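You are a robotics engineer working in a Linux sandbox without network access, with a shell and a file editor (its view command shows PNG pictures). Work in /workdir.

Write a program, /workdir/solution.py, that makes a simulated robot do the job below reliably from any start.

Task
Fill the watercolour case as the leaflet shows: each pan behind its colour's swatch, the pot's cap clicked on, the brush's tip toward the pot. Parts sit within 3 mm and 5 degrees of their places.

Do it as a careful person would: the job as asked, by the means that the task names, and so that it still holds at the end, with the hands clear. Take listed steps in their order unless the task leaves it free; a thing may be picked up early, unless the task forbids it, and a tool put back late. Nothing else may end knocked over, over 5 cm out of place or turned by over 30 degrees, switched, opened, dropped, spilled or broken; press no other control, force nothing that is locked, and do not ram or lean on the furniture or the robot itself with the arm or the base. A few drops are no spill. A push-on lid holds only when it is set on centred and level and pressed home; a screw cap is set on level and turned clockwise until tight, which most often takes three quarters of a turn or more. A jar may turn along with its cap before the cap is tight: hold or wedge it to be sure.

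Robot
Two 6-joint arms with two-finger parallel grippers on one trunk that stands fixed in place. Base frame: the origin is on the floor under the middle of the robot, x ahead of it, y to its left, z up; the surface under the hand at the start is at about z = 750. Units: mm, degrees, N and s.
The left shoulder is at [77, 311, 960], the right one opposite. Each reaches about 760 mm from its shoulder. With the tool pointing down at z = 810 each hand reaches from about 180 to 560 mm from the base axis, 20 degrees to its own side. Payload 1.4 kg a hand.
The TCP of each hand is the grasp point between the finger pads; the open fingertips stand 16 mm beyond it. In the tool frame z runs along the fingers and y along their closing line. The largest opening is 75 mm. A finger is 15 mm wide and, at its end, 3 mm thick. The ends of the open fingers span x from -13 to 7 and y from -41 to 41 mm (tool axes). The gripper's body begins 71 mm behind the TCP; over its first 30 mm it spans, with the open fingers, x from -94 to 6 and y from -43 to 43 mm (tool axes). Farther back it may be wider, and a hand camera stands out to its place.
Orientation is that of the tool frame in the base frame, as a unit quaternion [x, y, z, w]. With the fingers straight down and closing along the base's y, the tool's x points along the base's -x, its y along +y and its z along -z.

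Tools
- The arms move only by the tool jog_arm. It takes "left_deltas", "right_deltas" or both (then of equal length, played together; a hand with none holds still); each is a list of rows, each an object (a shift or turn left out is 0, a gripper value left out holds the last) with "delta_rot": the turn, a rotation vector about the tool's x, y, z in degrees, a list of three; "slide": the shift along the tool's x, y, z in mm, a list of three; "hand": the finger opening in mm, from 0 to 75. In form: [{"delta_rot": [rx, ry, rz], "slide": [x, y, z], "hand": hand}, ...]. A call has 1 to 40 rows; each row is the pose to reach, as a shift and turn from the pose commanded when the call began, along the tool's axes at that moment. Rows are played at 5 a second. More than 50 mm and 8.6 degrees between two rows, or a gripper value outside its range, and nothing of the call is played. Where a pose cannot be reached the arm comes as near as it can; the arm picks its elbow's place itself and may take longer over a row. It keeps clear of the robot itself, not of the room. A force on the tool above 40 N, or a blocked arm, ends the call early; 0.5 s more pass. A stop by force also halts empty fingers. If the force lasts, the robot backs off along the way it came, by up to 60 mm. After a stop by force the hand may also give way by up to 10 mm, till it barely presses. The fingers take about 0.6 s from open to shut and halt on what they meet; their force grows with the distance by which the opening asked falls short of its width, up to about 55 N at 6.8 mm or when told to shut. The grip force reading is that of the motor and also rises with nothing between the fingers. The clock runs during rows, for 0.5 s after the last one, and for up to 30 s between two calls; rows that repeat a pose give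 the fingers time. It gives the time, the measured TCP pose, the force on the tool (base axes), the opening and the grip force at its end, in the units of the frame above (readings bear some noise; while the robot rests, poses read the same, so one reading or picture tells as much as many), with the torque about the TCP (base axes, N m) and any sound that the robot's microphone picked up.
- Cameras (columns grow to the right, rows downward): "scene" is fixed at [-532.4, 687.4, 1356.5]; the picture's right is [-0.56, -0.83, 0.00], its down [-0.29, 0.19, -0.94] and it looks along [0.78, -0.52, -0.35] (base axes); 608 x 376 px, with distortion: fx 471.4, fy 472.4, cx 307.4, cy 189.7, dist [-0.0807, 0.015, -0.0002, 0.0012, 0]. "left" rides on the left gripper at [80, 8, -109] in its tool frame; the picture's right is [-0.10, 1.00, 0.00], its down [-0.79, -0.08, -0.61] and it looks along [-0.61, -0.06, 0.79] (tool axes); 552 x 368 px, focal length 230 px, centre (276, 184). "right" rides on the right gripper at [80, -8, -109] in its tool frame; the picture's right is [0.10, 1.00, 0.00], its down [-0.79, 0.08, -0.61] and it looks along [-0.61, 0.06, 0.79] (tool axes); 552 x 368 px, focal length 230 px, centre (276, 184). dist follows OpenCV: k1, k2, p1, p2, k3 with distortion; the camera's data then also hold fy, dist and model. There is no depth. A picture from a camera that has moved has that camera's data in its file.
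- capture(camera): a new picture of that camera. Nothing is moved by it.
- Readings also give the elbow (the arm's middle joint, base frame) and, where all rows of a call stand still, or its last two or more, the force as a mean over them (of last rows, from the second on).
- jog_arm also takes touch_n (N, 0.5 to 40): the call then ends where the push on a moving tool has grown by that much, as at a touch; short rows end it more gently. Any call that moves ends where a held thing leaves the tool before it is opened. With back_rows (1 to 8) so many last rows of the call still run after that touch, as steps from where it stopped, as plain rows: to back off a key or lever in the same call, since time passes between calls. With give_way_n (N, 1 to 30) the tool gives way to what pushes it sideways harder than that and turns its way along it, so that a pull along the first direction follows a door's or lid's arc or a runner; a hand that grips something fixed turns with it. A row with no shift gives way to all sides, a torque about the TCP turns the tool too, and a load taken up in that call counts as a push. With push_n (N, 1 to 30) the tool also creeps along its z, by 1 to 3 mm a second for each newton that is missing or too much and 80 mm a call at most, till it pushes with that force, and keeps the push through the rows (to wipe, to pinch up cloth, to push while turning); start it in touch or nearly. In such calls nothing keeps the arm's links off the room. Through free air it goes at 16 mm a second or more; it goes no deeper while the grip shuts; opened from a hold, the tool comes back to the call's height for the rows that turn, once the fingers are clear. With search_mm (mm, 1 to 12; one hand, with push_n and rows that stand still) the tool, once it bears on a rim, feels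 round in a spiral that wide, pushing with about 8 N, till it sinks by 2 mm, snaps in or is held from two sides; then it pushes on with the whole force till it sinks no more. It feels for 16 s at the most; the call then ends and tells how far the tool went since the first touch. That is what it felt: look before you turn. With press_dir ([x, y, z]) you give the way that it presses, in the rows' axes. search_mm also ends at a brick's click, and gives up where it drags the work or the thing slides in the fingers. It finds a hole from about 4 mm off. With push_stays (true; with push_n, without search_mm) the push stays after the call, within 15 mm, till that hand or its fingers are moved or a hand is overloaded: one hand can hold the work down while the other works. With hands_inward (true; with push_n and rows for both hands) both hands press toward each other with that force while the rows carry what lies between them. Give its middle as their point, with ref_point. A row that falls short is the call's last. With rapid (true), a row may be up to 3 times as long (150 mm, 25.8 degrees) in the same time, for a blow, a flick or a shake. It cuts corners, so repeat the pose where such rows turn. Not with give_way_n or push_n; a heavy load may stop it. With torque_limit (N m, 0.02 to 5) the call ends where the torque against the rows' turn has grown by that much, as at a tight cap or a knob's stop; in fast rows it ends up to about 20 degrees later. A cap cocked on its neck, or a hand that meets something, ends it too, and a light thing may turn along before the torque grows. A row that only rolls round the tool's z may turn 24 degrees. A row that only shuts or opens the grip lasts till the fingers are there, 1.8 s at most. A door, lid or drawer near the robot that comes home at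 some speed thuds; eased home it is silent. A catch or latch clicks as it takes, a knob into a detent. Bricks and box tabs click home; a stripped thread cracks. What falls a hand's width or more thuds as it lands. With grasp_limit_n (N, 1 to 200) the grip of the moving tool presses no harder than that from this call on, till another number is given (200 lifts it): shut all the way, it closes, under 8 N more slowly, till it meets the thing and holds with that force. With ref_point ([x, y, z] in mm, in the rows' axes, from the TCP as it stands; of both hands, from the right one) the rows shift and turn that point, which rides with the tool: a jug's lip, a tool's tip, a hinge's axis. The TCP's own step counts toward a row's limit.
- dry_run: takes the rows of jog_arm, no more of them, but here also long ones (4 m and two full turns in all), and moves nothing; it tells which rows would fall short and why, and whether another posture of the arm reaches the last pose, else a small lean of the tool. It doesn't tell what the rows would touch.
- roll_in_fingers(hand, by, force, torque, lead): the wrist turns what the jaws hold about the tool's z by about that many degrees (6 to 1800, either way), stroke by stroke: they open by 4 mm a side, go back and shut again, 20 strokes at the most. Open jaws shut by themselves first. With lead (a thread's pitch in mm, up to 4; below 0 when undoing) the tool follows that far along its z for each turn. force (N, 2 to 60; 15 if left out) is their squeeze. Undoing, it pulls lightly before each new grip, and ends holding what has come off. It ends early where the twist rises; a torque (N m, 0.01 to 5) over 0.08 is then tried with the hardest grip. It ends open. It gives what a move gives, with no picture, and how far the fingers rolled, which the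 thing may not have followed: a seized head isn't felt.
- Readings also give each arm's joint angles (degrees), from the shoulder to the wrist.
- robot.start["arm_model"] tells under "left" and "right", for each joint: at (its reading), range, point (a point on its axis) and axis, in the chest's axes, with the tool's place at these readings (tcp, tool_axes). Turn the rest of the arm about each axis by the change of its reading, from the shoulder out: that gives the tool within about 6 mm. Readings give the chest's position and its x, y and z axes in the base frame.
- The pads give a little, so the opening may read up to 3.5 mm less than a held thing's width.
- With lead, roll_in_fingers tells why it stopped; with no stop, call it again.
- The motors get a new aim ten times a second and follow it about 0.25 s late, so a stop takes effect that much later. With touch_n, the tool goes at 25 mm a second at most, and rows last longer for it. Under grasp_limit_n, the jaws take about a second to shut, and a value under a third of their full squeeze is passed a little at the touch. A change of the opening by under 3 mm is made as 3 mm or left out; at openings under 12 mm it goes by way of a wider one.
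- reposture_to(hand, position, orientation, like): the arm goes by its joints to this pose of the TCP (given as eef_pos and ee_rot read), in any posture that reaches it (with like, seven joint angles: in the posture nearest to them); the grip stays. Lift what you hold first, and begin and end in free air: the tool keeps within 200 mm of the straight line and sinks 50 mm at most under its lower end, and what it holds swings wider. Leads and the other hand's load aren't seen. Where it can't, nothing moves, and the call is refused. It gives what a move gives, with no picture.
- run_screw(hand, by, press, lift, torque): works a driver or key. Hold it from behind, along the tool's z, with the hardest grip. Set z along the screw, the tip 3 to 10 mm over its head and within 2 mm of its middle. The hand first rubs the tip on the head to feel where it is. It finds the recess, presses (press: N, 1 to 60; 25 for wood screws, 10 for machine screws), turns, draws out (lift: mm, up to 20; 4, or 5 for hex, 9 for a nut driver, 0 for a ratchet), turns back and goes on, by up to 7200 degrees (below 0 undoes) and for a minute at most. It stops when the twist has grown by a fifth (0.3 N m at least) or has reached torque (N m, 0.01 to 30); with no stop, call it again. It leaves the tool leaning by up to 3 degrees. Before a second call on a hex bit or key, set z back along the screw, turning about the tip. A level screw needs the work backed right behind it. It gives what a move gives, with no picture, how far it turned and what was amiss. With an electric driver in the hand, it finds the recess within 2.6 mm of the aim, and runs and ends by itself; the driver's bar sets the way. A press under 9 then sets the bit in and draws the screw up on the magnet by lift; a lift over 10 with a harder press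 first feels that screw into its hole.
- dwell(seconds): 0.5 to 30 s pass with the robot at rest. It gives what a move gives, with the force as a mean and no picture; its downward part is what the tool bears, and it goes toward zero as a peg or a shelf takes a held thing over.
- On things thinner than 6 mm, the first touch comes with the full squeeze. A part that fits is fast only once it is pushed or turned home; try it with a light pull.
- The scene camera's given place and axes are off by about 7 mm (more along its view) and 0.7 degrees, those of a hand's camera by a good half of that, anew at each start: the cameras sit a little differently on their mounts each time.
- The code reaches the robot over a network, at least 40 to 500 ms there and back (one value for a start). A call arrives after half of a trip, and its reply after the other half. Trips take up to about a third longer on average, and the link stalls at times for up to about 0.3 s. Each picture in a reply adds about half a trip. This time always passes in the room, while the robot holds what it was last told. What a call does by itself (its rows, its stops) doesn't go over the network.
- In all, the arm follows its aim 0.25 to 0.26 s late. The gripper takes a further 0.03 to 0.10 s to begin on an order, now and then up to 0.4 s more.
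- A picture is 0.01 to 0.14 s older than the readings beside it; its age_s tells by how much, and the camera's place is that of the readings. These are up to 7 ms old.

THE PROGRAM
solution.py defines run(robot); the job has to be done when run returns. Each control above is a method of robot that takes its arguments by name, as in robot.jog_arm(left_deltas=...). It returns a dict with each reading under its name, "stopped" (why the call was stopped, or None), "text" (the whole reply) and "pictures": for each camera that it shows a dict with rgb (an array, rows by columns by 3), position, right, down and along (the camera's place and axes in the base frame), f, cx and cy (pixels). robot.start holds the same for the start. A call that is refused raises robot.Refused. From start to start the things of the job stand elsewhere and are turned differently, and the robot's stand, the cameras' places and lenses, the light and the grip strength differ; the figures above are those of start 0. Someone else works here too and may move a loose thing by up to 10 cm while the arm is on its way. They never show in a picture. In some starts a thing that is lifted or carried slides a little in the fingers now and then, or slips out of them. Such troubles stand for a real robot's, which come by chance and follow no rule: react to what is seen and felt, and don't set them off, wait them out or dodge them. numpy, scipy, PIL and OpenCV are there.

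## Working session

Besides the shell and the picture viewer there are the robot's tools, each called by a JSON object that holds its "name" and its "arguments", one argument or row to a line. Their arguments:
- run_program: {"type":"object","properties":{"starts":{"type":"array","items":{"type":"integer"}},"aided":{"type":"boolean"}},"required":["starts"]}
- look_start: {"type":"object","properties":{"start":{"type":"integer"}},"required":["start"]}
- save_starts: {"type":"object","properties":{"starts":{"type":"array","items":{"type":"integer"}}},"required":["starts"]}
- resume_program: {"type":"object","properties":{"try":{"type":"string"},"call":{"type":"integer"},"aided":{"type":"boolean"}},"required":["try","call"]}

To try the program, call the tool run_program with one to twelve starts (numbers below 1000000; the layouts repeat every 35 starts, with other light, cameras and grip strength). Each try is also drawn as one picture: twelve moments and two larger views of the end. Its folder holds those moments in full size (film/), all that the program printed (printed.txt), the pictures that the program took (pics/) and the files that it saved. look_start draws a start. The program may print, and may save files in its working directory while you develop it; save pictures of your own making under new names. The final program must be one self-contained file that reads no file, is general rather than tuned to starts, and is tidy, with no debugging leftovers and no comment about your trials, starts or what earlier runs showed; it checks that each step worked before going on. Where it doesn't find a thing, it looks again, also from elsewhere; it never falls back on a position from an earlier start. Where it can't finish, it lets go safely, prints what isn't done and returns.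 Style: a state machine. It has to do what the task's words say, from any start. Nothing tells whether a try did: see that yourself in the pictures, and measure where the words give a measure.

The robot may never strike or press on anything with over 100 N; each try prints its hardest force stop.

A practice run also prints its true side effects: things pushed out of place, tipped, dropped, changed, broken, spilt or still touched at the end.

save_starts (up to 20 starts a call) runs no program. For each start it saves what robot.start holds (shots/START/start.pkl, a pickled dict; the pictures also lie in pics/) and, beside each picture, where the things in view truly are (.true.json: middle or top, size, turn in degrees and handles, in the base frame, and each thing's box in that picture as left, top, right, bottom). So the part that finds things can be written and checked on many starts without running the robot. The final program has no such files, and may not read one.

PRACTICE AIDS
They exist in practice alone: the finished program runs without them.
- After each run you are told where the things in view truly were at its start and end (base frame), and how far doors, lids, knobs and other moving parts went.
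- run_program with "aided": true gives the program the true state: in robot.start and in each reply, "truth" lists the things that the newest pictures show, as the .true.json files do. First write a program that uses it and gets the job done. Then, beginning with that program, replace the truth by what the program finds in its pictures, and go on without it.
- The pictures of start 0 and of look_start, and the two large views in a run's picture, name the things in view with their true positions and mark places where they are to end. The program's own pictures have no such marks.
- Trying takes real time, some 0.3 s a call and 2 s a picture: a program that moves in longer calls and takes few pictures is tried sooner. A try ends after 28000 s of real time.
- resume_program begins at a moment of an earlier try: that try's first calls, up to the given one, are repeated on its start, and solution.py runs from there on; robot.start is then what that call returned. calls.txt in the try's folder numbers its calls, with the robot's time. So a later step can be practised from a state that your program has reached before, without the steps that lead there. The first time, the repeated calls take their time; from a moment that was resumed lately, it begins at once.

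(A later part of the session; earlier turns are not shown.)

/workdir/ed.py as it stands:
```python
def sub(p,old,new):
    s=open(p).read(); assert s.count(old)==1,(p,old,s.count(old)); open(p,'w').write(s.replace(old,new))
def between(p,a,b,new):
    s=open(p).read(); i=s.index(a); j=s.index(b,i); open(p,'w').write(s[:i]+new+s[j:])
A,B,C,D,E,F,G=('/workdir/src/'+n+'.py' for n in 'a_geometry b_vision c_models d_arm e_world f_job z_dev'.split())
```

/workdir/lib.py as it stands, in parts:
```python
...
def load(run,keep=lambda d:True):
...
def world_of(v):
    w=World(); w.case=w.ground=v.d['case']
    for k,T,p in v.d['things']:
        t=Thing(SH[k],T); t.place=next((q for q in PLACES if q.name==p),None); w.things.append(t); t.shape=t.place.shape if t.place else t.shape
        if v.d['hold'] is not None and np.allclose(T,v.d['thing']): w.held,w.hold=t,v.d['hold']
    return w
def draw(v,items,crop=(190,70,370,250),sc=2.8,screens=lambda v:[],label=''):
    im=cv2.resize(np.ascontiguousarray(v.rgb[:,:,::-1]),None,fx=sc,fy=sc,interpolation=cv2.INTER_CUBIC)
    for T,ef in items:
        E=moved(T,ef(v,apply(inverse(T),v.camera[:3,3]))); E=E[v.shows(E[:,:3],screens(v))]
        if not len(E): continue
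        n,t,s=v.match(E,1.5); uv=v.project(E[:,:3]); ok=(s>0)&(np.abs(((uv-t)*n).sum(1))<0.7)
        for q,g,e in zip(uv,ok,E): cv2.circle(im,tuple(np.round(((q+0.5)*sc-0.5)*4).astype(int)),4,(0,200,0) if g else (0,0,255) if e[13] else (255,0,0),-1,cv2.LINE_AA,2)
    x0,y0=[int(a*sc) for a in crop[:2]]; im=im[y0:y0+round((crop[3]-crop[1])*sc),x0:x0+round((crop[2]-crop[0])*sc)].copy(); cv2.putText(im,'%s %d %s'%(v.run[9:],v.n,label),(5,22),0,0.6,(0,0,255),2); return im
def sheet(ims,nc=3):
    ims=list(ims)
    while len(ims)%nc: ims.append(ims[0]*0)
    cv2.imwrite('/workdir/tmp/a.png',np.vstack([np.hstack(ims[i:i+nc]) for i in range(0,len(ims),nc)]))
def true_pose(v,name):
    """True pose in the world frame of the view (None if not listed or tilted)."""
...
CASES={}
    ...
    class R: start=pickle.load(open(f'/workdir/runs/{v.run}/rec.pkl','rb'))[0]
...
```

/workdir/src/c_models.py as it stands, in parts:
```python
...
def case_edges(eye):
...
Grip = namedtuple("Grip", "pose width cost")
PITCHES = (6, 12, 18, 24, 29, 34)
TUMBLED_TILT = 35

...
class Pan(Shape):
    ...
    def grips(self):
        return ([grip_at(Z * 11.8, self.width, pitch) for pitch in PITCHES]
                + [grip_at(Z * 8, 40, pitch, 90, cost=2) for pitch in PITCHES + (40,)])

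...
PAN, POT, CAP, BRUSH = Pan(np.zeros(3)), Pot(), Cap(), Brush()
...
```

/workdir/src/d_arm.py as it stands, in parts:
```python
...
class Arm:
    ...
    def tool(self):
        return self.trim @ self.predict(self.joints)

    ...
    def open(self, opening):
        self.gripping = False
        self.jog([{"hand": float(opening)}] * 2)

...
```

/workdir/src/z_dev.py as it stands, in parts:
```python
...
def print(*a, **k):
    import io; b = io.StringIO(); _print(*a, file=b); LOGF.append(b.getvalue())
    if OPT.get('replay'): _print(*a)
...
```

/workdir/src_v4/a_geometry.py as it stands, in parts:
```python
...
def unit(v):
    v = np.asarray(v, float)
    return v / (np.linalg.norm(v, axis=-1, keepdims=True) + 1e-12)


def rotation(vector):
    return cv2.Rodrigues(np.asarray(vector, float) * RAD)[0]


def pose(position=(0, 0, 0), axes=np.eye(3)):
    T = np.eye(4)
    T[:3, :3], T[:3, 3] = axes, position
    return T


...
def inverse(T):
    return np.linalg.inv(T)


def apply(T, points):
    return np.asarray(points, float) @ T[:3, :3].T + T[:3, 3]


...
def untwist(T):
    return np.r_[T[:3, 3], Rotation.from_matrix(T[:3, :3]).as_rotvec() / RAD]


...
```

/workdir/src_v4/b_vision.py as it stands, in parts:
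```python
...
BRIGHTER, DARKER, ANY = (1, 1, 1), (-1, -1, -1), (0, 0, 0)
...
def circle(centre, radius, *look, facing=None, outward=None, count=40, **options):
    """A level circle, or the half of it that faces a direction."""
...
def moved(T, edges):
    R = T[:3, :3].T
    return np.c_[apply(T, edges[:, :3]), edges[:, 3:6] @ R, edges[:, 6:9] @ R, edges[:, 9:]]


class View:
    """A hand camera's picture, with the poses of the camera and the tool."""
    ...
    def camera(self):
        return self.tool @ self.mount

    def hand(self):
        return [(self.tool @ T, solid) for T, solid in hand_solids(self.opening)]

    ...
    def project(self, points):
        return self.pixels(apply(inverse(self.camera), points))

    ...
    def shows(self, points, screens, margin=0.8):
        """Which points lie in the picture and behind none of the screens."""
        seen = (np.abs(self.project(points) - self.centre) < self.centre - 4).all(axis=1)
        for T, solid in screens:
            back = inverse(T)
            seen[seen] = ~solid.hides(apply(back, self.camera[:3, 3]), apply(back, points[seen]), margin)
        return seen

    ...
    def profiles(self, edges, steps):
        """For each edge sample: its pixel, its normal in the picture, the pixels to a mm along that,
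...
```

```bash
cd /workdir && python - <<'E'
from ed import *
sub(C,"PITCHES = (6, 12, 18, 24, 29, 34)\n","PITCHES = (6, 12, 18, 24, 29, 34, 39)\n")
s=open(C).read().replace("PITCHES + (40,)","PITCHES"); open(C,'w').write(s)
E
for s in 167 177 173; do echo "### $s"; awk '/== PLAN brush/{f=1} f' runs/030_start$s/log.txt | grep -v "^== \(PICK\|PUT\|CHECK\)" | head -27 | sed 's/ TILT[0-9]*//; s/ fz[-0-9.]*//; s/^ *//' | cut -c1-135; done
```

```text
### 167
== PLAN brush left cost 3.9 pitch 30 open 24  -40.0 32.0 40.0 cpu 4.7
#515 A3.2 q0.79 s0.11 reloc [100.0 257.9 9.5 -90.2] t0 q0.96/0.63 miss [-1.6 0.4 48.0] err[0.0 0.9 0.1]
#517 none q0.84 s0.02 reloc [100.1 257.0 9.5 -90.3] t0 q0.96/0.64 miss [1.0 -2.6 15.2] err[0.1 0.0 0.1]
#519 none q0.25 s0.00 reloc [100.2 255.3 10.0 -90.5] t1 q0.76/0.51 miss [-0.9 1.7 1.8] err[0.2 -1.7 0.6]
#521 none q0.75 s0.00 reloc [99.8 257.4 9.9 -90.3] t1 q0.73/0.53 miss [0.3 -0.8 -0.8] err[-0.2 0.4 0.5]
#523 none q0.00 s0.00 hold [-1.1 0.8 0.3] q0.83/0.59 w 8.6 err[0.9 -2.8 -0.7]
#526 A3.4 q0.87 s0.37 hold [-1.1 0.8 0.3] q0.92/0.61 at [-2.5 0.8 20.7 0.0 0.4 0.1] err[1.5 -4.8 -0.3]
#528 A0.2 q0.86 s0.31 hold [0.2 0.0 0.0] q0.90/0.63 at [0.6 1.1 13.4 0.1 0.0 0.2] err[0.5 -3.4 -0.6]
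#530 A1.3 q0.86 s0.30 hold [-1.1 0.8 0.3] q0.88/0.57 at [1.0 -0.2 11.3 0.0 0.1 0.0] err[1.0 -4.7 -0.7]
#532 A0.3 q0.87 s0.30 hold [-1.1 0.8 0.3] q0.90/0.57 at [1.1 -0.2 11.4 0.0 0.0 0.1] err[1.2 -4.7 -0.6]
#534 A1.4 q0.86 s0.30 hold [-1.1 0.8 0.3] q0.92/0.60 at [-0.8 1.2 9.1 0.3 0.4 0.0] err[1.2 -4.4 -0.9]
#536 A0.6 q0.88 s0.33 hold [0.2 0.1 0.0] q0.92/0.65 at [0.2 1.5 14.9 0.2 0.0 0.3] err[1.1 -3.0 -0.1]
#538 A1.2 q0.87 s0.26 hold [-1.3 1.0 -0.1] q0.83/0.52 at [3.1 -1.6 4.7 0.0 -0.4 0.4] err[2.2 -5.0 -0.3]
#540 A0.9 q0.85 s0.25 hold [-1.4 1.1 -0.3] q0.77/0.49 at [3.3 -1.6 4.0 0.4 -1.2 0.3] err[1.4 -4.0 -1.0]
#542 A2.2 q0.84 s0.29 hold [-1.3 1.2 -0.4] q0.78/0.53 at [-3.9 -0.8 6.7 0.4 0.6 -0.5] err[1.2 -4.4 -1.3]
#544 A1.3 q0.86 s0.32 hold [-1.3 1.2 -0.4] q0.88/0.56 at [-3.7 0.8 11.2 0.5 1.4 -0.5] err[1.3 -4.9 -0.8]
#546 A1.4 q0.87 s0.31 hold [-1.3 1.2 -0.4] q0.75/0.53 at [-2.6 0.6 10.5 0.2 0.8 -0.5] err[1.4 -5.1 -0.5]
#548 A1.0 q0.87 s0.32 hold [-1.3 1.2 -0.5] q0.90/0.59 at [-0.3 -1.0 15.0 -0.1 0.5 -0.3] err[0.8 -4.5 -1.0]
#550 A0.4 q0.88 s0.32 hold [0.1 0.5 -0.8] q0.81/0.56 at [-1.3 1.2 13.8 0.3 0.7 -0.2] err[0.6 -3.4 -0.2]
#552 A1.0 q0.86 s0.25 hold [-1.5 1.5 -0.9] q0.77/0.52 at [3.0 -2.0 4.7 0.0 -0.4 0.0] err[1.1 -4.4 -0.3]
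put: the part does not show between the fingers
== RECOVER brush #554 t 1000.2
#557 A1.5 q0.96 s0.68
#559 A2.0 q0.88 s0.36 hold [0.0 0.8 -1.3] q0.95/0.65 at [-1.9 3.1 20.1 0.6 0.0 0.8] err[1.0 -3.5 0.1]
#561 A0.8 q0.88 s0.31 hold [-1.4 1.5 -1.0] q0.85/0.54 at [-0.2 -2.2 11.6 -0.1 0.2 -0.2] err[0.9 -4.7 -0.4]
#563 A0.7 q0.88 s0.29 hold [-1.4 1.5 -1.0] q0.80/0.55 at [-0.7 0.4 8.3 0.2 0.5 -0.1] err[1.3 -5.1 -0.7]
#565 A0.0 q0.88 s0.32 hold [0.0 0.8 -1.3] q0.84/0.59 at [0.5 0.8 14.2 0.2 0.3 0.1] err[0.4 -3.6 0.2]
### 177
== PLAN brush left cost 6.7 pitch 4 open 18 SPARE t0>0 w10 -70.0 16.0 0.0 cpu 65.4
#432 none q0.00 s0.00 reloc [101.0 266.2 -0.4 -90.3] t0 q1.00/0.52 miss [-5.5 -6.3 47.1] err[1.0 9.2 -9.8]
#434 none q0.00 s0.00 reloc [101.2 271.0 -0.4 -90.0] t0 q0.85/0.34 miss [-5.4 1.7 16.2] err[1.2 14.0 -9.8]
#436 none q0.00 s0.00 RELOC FAILED [101.2 271.0 -0.4 -90.0] t0 q0.85/0.34 miss [-1.1 0.8 0.6] err[1.2 14.0 -9.8]
pick: the part has gone
== RECOVER brush #436 t 862.4
== SEARCH brush #438 t 867.6
#441 A4.1 q0.88 s0.70
! searched brush [100 256 9 0 0 -90] true ([620.0, 107.0, 778.0], 8.0, 90) err[0.3 -0.9 0.0]
== PLAN brush left cost 3.4 pitch 30 open 24  -40.0 16.0 40.0 cpu 10.2
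#443 none q0.61 s0.07 reloc [100.2 261.4 7.9 -89.8] t0 q0.90/0.53 miss [4.5 -0.6 44.8] err[0.2 4.4 -1.5]
#445 none q0.65 s0.03 reloc [99.0 259.6 7.6 -90.0] t0 q0.71/0.48 miss [-3.8 -0.4 15.4] err[-1.0 2.6 -1.8]
#447 none q0.81 s0.02 reloc [99.0 257.9 7.9 -90.2] t0 q0.64/0.45 miss [0.9 -0.7 2.2] err[-1.0 0.9 -1.5]
#449 none q0.57 s0.01 reloc [99.5 259.3 8.1 -90.0] t0 q0.63/0.46 miss [0.7 -0.2 -0.4] err[-0.5 2.3 -1.3]
#451 none q0.79 s0.03 hold [-1.3 1.5 0.4] q0.77/0.52 w 8.8 err[-0.8 -0.9 -2.5]
#454 A2.6 q0.89 s0.34 hold [-1.3 1.6 0.4] q0.88/0.58 at [-2.8 0.1 18.9 0.6 0.3 -0.4] err[1.2 -2.5 -0.1]
#456 A0.5 q0.88 s0.30 hold [0.0 0.7 0.1] q0.76/0.53 at [-0.7 -0.2 14.1 0.2 -0.2 0.0] err[0.3 -0.8 1.1]
#458 A0.5 q0.89 s0.29 hold [0.0 0.7 0.1] q0.77/0.52 at [-0.5 0.1 12.1 0.3 -0.1 0.0] err[0.5 -1.5 0.1]
put: the part does not show between the fingers
== RECOVER brush #460 t 924.1
#463 A3.2 q0.95 s0.66
#465 A2.1 q0.89 s0.34 hold [-1.3 1.5 0.4] q0.82/0.55 at [-1.4 -3.5 19.5 -0.3 0.0 -0.4] err[0.7 -2.1 0.5]
#467 A0.3 q0.89 s0.30 hold [0.0 0.7 0.1] q0.74/0.51 at [0.4 1.2 14.7 0.1 -0.2 0.2] err[0.4 -1.3 0.7]
#469 A0.9 q0.89 s0.29 hold [0.0 0.7 0.1] q0.74/0.52 at [1.0 0.8 14.2 0.1 -0.2 0.3] err[0.0 -0.7 0.2]
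#471 A0.3 q0.91 s0.30 hold [0.0 0.7 0.1] q0.77/0.53 at [1.1 0.8 14.1 0.1 -0.2 0.2] err[0.1 -0.7 1.1]
#473 A0.9 q0.89 s0.29 hold [-1.3 1.5 0.4] q0.78/0.52 at [1.4 -0.6 13.3 -0.1 -0.2 0.0] err[0.4 -2.0 0.3]
#475 A1.1 q0.88 s0.28 hold [0.0 0.7 0.1] q0.69/0.44 at [-1.3 2.9 8.4 0.7 0.2 0.1] err[0.6 -0.7 0.4]
### 173
== PLAN brush right cost 3.7 pitch 30 open 24  -12.0 40.0 7.999999999999998 cpu 9.7
#396 none q0.00 s0.00 reloc [102.5 261.4 11.6 -90.4] t1 q0.84/0.47 miss [-1.0 -4.9 48.8] err[2.5 4.4 2.2]
#398 none q0.00 s0.00 reloc [102.2 261.8 12.2 -90.4] t1 q0.57/0.33 miss [0.3 0.4 14.9] err[2.2 4.8 2.8]
#400 none q0.00 s0.00 reloc [102.2 262.0 12.0 -90.2] t1 q0.59/0.33 miss [-0.4 1.1 0.9] err[2.2 5.0 2.6]
#402 none q0.00 s0.00 hold [0.6 -0.9 -0.1] q0.57/0.40 w 8.7 err[1.7 5.0 1.8]
#405 A1.1 q0.88 s0.40 hold [0.5 -0.9 0.0] q0.66/0.38 at [1.4 -1.2 21.6 0.0 0.0 0.0] err[-0.6 2.3 -0.4]
#407 A0.6 q0.91 s0.38 hold [0.6 -0.9 -0.1] q0.66/0.38 at [0.0 -0.9 13.6 0.0 0.1 0.2] err[0.0 2.6 -0.4]
#409 A0.3 q0.92 s0.38 hold [0.6 -1.0 -0.1] q0.67/0.39 at [-0.2 -0.3 13.6 0.0 0.1 0.2] err[-0.2 2.2 -0.4]
#411 A0.7 q0.95 s0.34 hold [0.7 -1.0 0.3] q0.53/0.31 at [0.4 0.3 3.6 -0.5 0.0 0.0] err[0.4 1.8 -0.4]
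#416 A1.3 q0.91 s0.49 SITS NOT brush [1.1 -0.3 3.7 0.0 -2.2 -0.2] q0.96/0.56 seated 0.54 askew 0.54 err[-0.3 0.4 1.7]
#418 A1.0 q0.93 s0.29 SITS NOT brush [1.1 0.3 2.2 0.0 -2.7 -1.1] q0.90/0.53 seated 0.21 askew 0.52 err[0.3 0.4 0.2]
== PLAN brush right cost 0.6 pitch 4 open 24  -19.0 16.0 7.999999999999998 cpu 0.5
#420 A0.9 q0.89 s0.47 reloc [70.0 -8.1 20.0 -90.6] t4 q0.99/0.66 miss [1.7 1.7 44.0] err[0.0 1.9 0.6]
#422 A1.7 q0.90 s0.42 reloc [69.9 -7.9 20.1 -90.5] t3 q0.91/0.55 miss [-1.5 -1.2 17.2] err[-0.1 2.1 0.7]
#424 A1.3 q0.88 s0.34 reloc [70.4 -9.0 19.5 -90.5] t3 q0.82/0.51 miss [-1.2 -0.5 2.8] err[0.4 1.0 0.1]
#426 A0.2 q0.88 s0.33 reloc [70.3 -8.4 19.9 -90.4] t3 q0.84/0.52 miss [-0.1 0.0 0.5] err[0.3 1.6 0.5]
#428 A0.2 q0.86 s0.33 hold [-1.8 0.9 -1.0] q0.71/0.48 w 8.7 err[0.7 -0.6 0.0]
#431 A1.7 q0.92 s0.42 hold [-1.5 0.9 -1.1] q0.84/0.58 at [0.5 1.2 23.5 0.6 -0.5 -0.1] err[0.5 -0.3 -0.5]
#433 A0.6 q0.91 s0.42 hold [-1.4 0.9 -1.1] q0.96/0.58 at [-0.5 0.6 12.9 0.2 0.1 0.1] err[0.4 0.1 -0.1]
#435 A0.2 q0.87 s0.36 hold [-1.7 0.9 -1.1] q0.85/0.51 at [-0.2 -0.5 0.9 0.1 0.3 0.1] err[0.8 0.0 -0.1]
#441 A0.4 q0.92 s0.51 SITS NOT brush [-0.2 -1.1 2.6 0.0 -1.0 -0.8] q0.91/0.56 seated 0.56 askew 0.44 err[-1.1 0.7 2.6]
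#443 A1.0 q0.92 s0.28 sits brush [-0.4 0.4 0.1 0.0 -0.1 -0.4] q0.85/0.47 seated 0.51 askew 0.25 err[0.4 0.9 0.1]
== REVIEW brush #443 t 822.0
#445 A1.7 q0.96 s0.75
#449 A1.9 q0.93 s0.68
== FINISH brush #449 t 841.3
The case is filled.
```

```bash
cd /workdir && cat >> lib.py <<'E'
def true_centre(v,key):
    t=[x for x in v.truth or [] if x['name']==key]; true_pose(v,'brush')
    if not t or v.run not in CASES: return None
    c=CASES[v.run]; return apply(v.d['case']@inverse(pose((*c['centre'][:2],768.6),rotation(Z*(c['yaw']+90)))),t[0]['centre'])
E
cat > tmp/t16.py <<'E'
exec(open('/workdir/lib.py').read())
ims=[]
for run,n in (('030_start167',532),('030_start173',409)):
    v=load(run,lambda d:d['n']==n)[n]; T=v.tool@v.d['hold']; P=true_centre(v,'mop brush'); Tt=pose(P,T[:3,:3])
    print(run,apply(inverse(T),P),v.project(apply(Tt,[(-93.5,0,0),(41,0,0),(63,0,0),(93.5,0,0)])).round())
    for TT,l in ((T,'est'),(Tt,'true')):
        c=v.project(apply(Tt,[(55,0,0)]))[0]; ims.append(draw(v,[(TT,BRUSH.edges)],crop=(c[0]-45,max(0,c[1]-60),c[0]+45,max(0,c[1]-60)+120),sc=4,screens=View.hand,label=l))
sheet(ims,4)
E
OMP_NUM_THREADS=1 python tmp/t16.py
```

```text
030_start167 [-4.65 -0.46  1.21] [[260.  92.]
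 [282. 201.]
 [283. 208.]
 [285. 215.]]
030_start173 [2.19 0.25 0.44] [[ 269.  206.]
 [ 289.   99.]
 [ 299.   41.]
 [ 334. -151.]]
```

View /workdir/tmp/a.png

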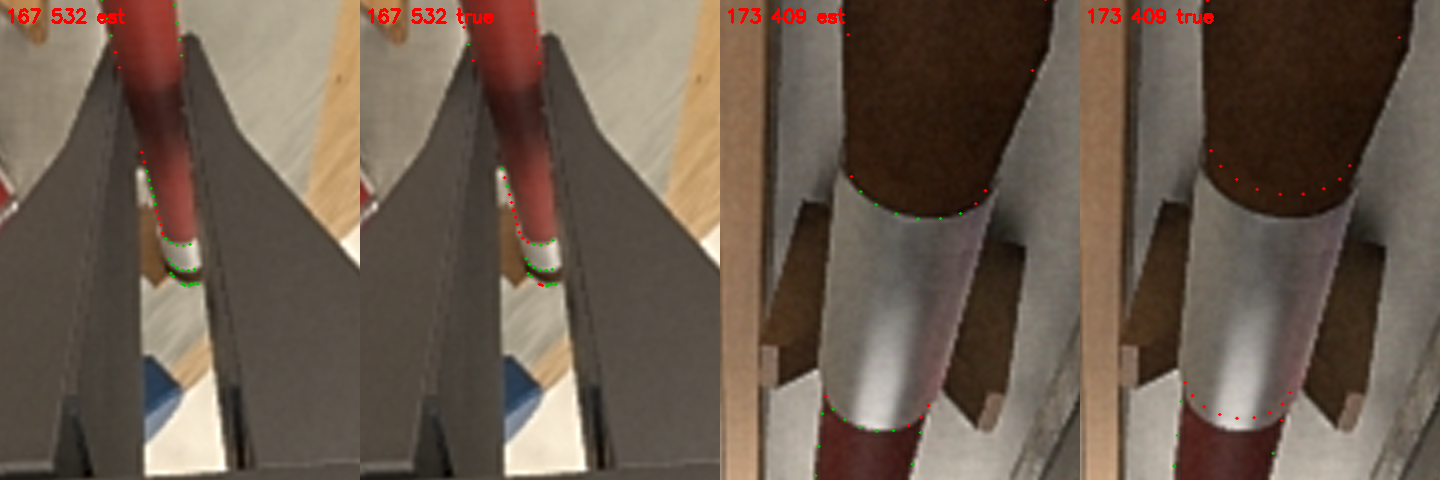

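```bash
cd /workdir && cat > tmp/t17.py <<'E'
exec(open('/workdir/lib.py').read())
runs=[d[5:] for d in sorted(glob.glob('runs/024_*')+glob.glob('runs/029_*')+glob.glob('runs/030_*'))]; ims=[]; ALL={}
for run in runs:
    V=load(run,lambda d:d['place']=='brush' and d['state'] in('put','pick','check') and d['anchored']); R={}
    for n,v in V.items():
        P=true_centre(v,'mop brush')
        if P is None or v.d['state']!='put': continue
        T=v.tool@v.d['hold']; Tt=pose(P,T[:3,:3]); eye=apply(inverse(Tt@BRUSH.lying),v.camera[:3,3])
        feats=dict(end=circle(Z*-93.5,3,BRUSH.off_red,facing=eye*np.sign(eye[2]+93.5),outward=-Z,count=16),r41=circle(Z*41,5,BRUSH.off_red,facing=eye,outward=Z,count=20),r63=circle(Z*63,5,DARKER,facing=eye,outward=Z,count=20))
        Te=T@pose(X*apply(inverse(T),P)[0])
        for k,E in feats.items():
            E=E[np.abs(unit(E[:,:3]*(1,1,0))@unit(eye*(1,1,0)))>0.7]; ds=np.arange(-8,8.01,0.25); sc=[]
            if not v.shows(apply(Te@BRUSH.lying,E[:,:3]),v.hand()).all(): continue
            for d in ds: sc.append(v.profiles(moved(Te@pose(X*d)@BRUSH.lying,E),np.zeros(1))[3].mean())
            px=v.profiles(moved(Te@BRUSH.lying,E),np.zeros(1))[2].mean()
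            R.setdefault(k,[]).append((ds[np.argmax(sc)],px,max(sc)))
        R.setdefault('est',[]).append((-apply(inverse(T),P)[0],eye[2],apply(inverse(T),P)[2]))
        if len(R['est'])==2 and eye[2]<0 and len(ims)<8:
            c=v.project(apply(Te,[(-90,0,0)]))[0].round(); ims.append(draw(v,[(T,BRUSH.edges)],crop=(c[0]-25,c[1]-25,c[0]+25,c[1]+25),sc=6,screens=View.hand))
    print(run[9:],' '.join('%s %s'%(k,np.median(x,axis=0).round(1)) for k,x in R.items()))
sheet([i for i in ims if i.shape==ims[0].shape],4)
E
OMP_NUM_THREADS=1 python tmp/t17.py
```

```text
106 end [0.4 2.9 9.4] r41 [-0.9  0.7  8.4] r63 [ 1.1  0.6 31.8] est [   0.5 -109.3    0.1]
112 end [ 0.8  3.  11.1] r41 [-0.5  0.7  9.8] r63 [ 1.   0.6 53.6] est [   0.8 -104.9   -0.5]
130 end [ 0.5  2.7 13.1] r41 [-1.   0.7 10.3] r63 [ 1.   0.6 52.1] est [   0.3 -110.    -1. ]
138 r41 [3.8 1.  8.6] r63 [ 2.8  1.6 71.1] est [  2.7 132.8  -2. ] end [ 0.9  2.8 12.1]Traceback (most recent call last):
  File "/workdir/tmp/t17.py", line 19, in <module>
    c=v.project(apply(Te,[(-90,0,0)]))[0].round(); ims.append(draw(v,[(T,BRUSH.edges)],crop=(c[0]-25,c[1]-25,c[0]+25,c[1]+25),sc=6,screens=View.hand))
                                                              ~~~~^^^^^^^^^^^^^^^^^^^^^^^^^^^^^^^^^^^^^^^^^^^^^^^^^^^^^^^^^^^^^^^^^^^^^^^^^^^^^^^^^^^
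  File "<string>", line 31, in draw
cv2.error: OpenCV(4.12.0) :-1: error: (-5:Bad argument) in function 'putText'
> Overload resolution failed:
>  - Layout of the output array img is incompatible with cv::Mat
>  - Expected Ptr<cv::UMat> for argument 'img'
```

View /workdir/tmp/a.png

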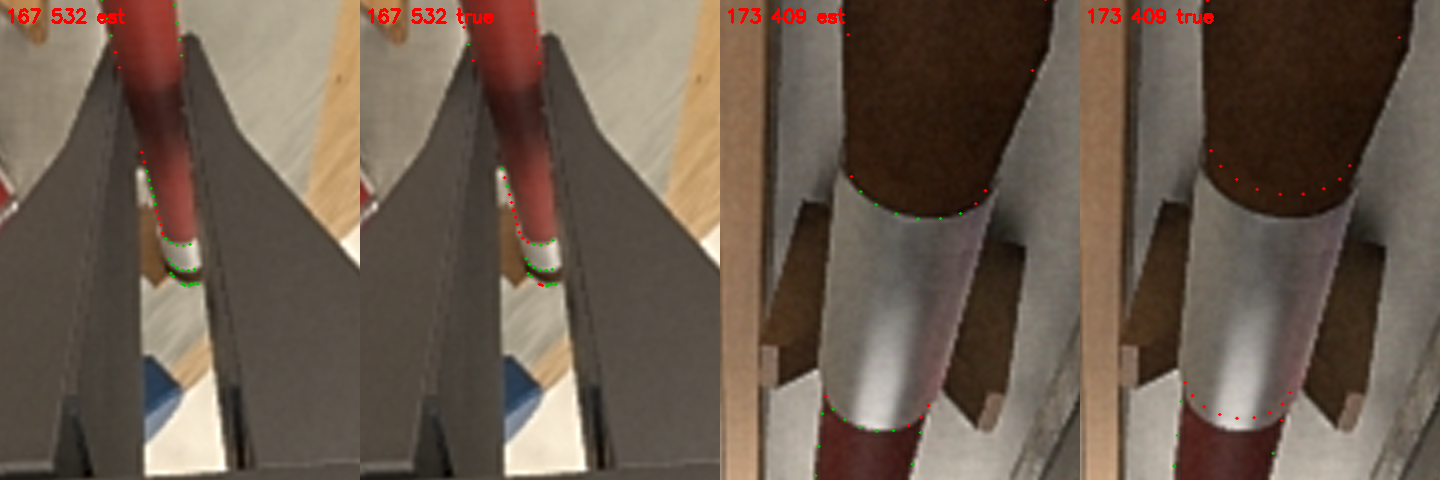

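```bash
cd /workdir && sed -i "s/if len(R\['est'\])==2 and eye\[2\]<0 and len(ims)<8:/if len(R['est'])==2 and run[-3:] in ('167','177','106','157'):/" tmp/t17.py && OMP_NUM_THREADS=1 python tmp/t17.py
```

```text
106 end [0.4 2.9 9.4] r41 [-0.9  0.7  8.4] r63 [ 1.1  0.6 31.8] est [   0.5 -109.3    0.1]
112 end [ 0.8  3.  11.1] r41 [-0.5  0.7  9.8] r63 [ 1.   0.6 53.6] est [   0.8 -104.9   -0.5]
130 end [ 0.5  2.7 13.1] r41 [-1.   0.7 10.3] r63 [ 1.   0.6 52.1] est [   0.3 -110.    -1. ]
138 r41 [3.8 1.  8.6] r63 [ 2.8  1.6 71.1] est [  2.7 132.8  -2. ] end [ 0.9  2.8 12.1]
141 r41 [-1.6  0.7  9.5] r63 [ 0.   0.6 51.4] est [  -0.1 -100.3   -0.6] end [-0.4  3.3 10.9]
144 end [-0.2  2.6 12.1] r41 [-1.8  0.7  7.6] r63 [ 0.2  0.6 56.2] est [  -0.2 -111.5   -1. ]
141 end [ 0.   3.3 11.2] r41 [-0.9  0.8  9.1] r63 [ 0.8  0.6 52.4] est [  0.  -99.7  -0. ]
145 end [0.2 2.9 9.1] r41 [-1.   0.7  9.4] r63 [ 0.5  0.6 57.7] est [   0.3 -104.3   -1.1]
148 end [ 0.5  2.9 13.1] r41 [-0.2  0.7 10.6] r63 [ 0.8  0.6 70.1] est [   0.4 -106.1   -0.4]
149 end [0.5 2.8 9.5] r41 [-2.   0.7  9. ] r63 [ 0.5  0.6 44.7] est [   0.2 -110.9   -1.1]
151 
153 end [ 0.2  3.  12.4] r41 [-1.   0.7 10.7] r63 [ 0.5  0.6 71. ] est [   0.4 -104.6   -0.9]
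155 end [ 0.5  2.4 15.9] r41 [-0.5  0.5 15. ] r63 [  1.2   0.4 104.9] est [   0.5 -137.7    0.1]
157 end [ 0.   2.9 10.5] r41 [-1.   0.7  9.9] r63 [ 0.6  0.6 48.8] est [  -0.  -106.1   -0. ]
151 end [ 0.   2.8 10.7] r41 [-1.8  0.7  8.9] r63 [ 0.2  0.6 56.6] est [  -0.  -106.9   -0.5]
158 end [ 0.9  3.  13.2] est [   0.7 -141.    -0.4]
162 end [ 0.2  3.3 14.1] est [   0.2 -133.4   -0.3] r41 [-1.2  0.4 10.4]
165 end [ 0.2  2.9 10.9] r41 [-1.   0.7  9.9] r63 [ 0.8  0.6 54.2] est [   0.2 -105.9   -0.6]
167 end [ 4.5  1.9 14.3] est [   4.4 -162.2    1.2] r41 [-0.1  0.7  9.8] r63 [ 1.1  0.6 91.4]
171 end [ 0.   2.6 11.3] r41 [-1.2  0.7  7.8] est [  -0.1 -111.6   -1.5] r63 [ 0.   0.6 68.5]
173 end [0.  0.3 6.7] r41 [-2.   1.8  8.5] r63 [-2.2  3.2 58.1] est [ -1.7 105.3   0.4]
177 end [ 1.8  1.9 12.6] est [   1.3 -160.7    0.3]
```

```bash
cd /workdir && cat > tmp/t16.py <<'E'
exec(open('/workdir/lib.py').read())
ims=[]
V=load('030_start167',lambda d:d['n'] in (521,526,532,538,557,559))
for n,v in V.items():
    P=true_centre(v,'mop brush'); print(n,[ (t['centre'],t['size']) for t in v.truth if 'brush' in t['name']], untwist(inverse(v.d['case'])@v.camera)[:3])
for n in (532,538):
    v=V[n]; w=world_of(v); T=v.tool@v.d['hold']; P=true_centre(v,'mop brush'); Tt=pose(P,T[:3,:3])
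    ims.append(draw(v,[(T,BRUSH.edges),(v.d['case'],lambda v,e:case_edges(e))],crop=(60,0,420,260),sc=2,screens=View.hand))
sheet(ims,2)
E
OMP_NUM_THREADS=1 python tmp/t16.py
```

```text
521 [([670.0, 157.0, 778.0], [13.0, 13.0, 187.0])] [ 72.8  422.76  68.73]
526 [([636.0, -103.0, 807.0], [13.0, 13.0, 187.0])] [ 29.82 158.03  96.05]
532 [([640.0, -104.0, 798.0], [13.0, 13.0, 187.0])] [ 32.99 157.31  86.12]
538 [([641.0, -105.0, 791.0], [13.0, 13.0, 187.0])] [ 34.14 156.31  78.56]
557 [([521.0, -88.0, 894.0], [13.0, 13.0, 187.0])] [-210.56   53.9   181.63]
559 [([637.0, -102.0, 806.0], [13.0, 13.0, 187.0])] [ 30.79 160.11  93.08]
```

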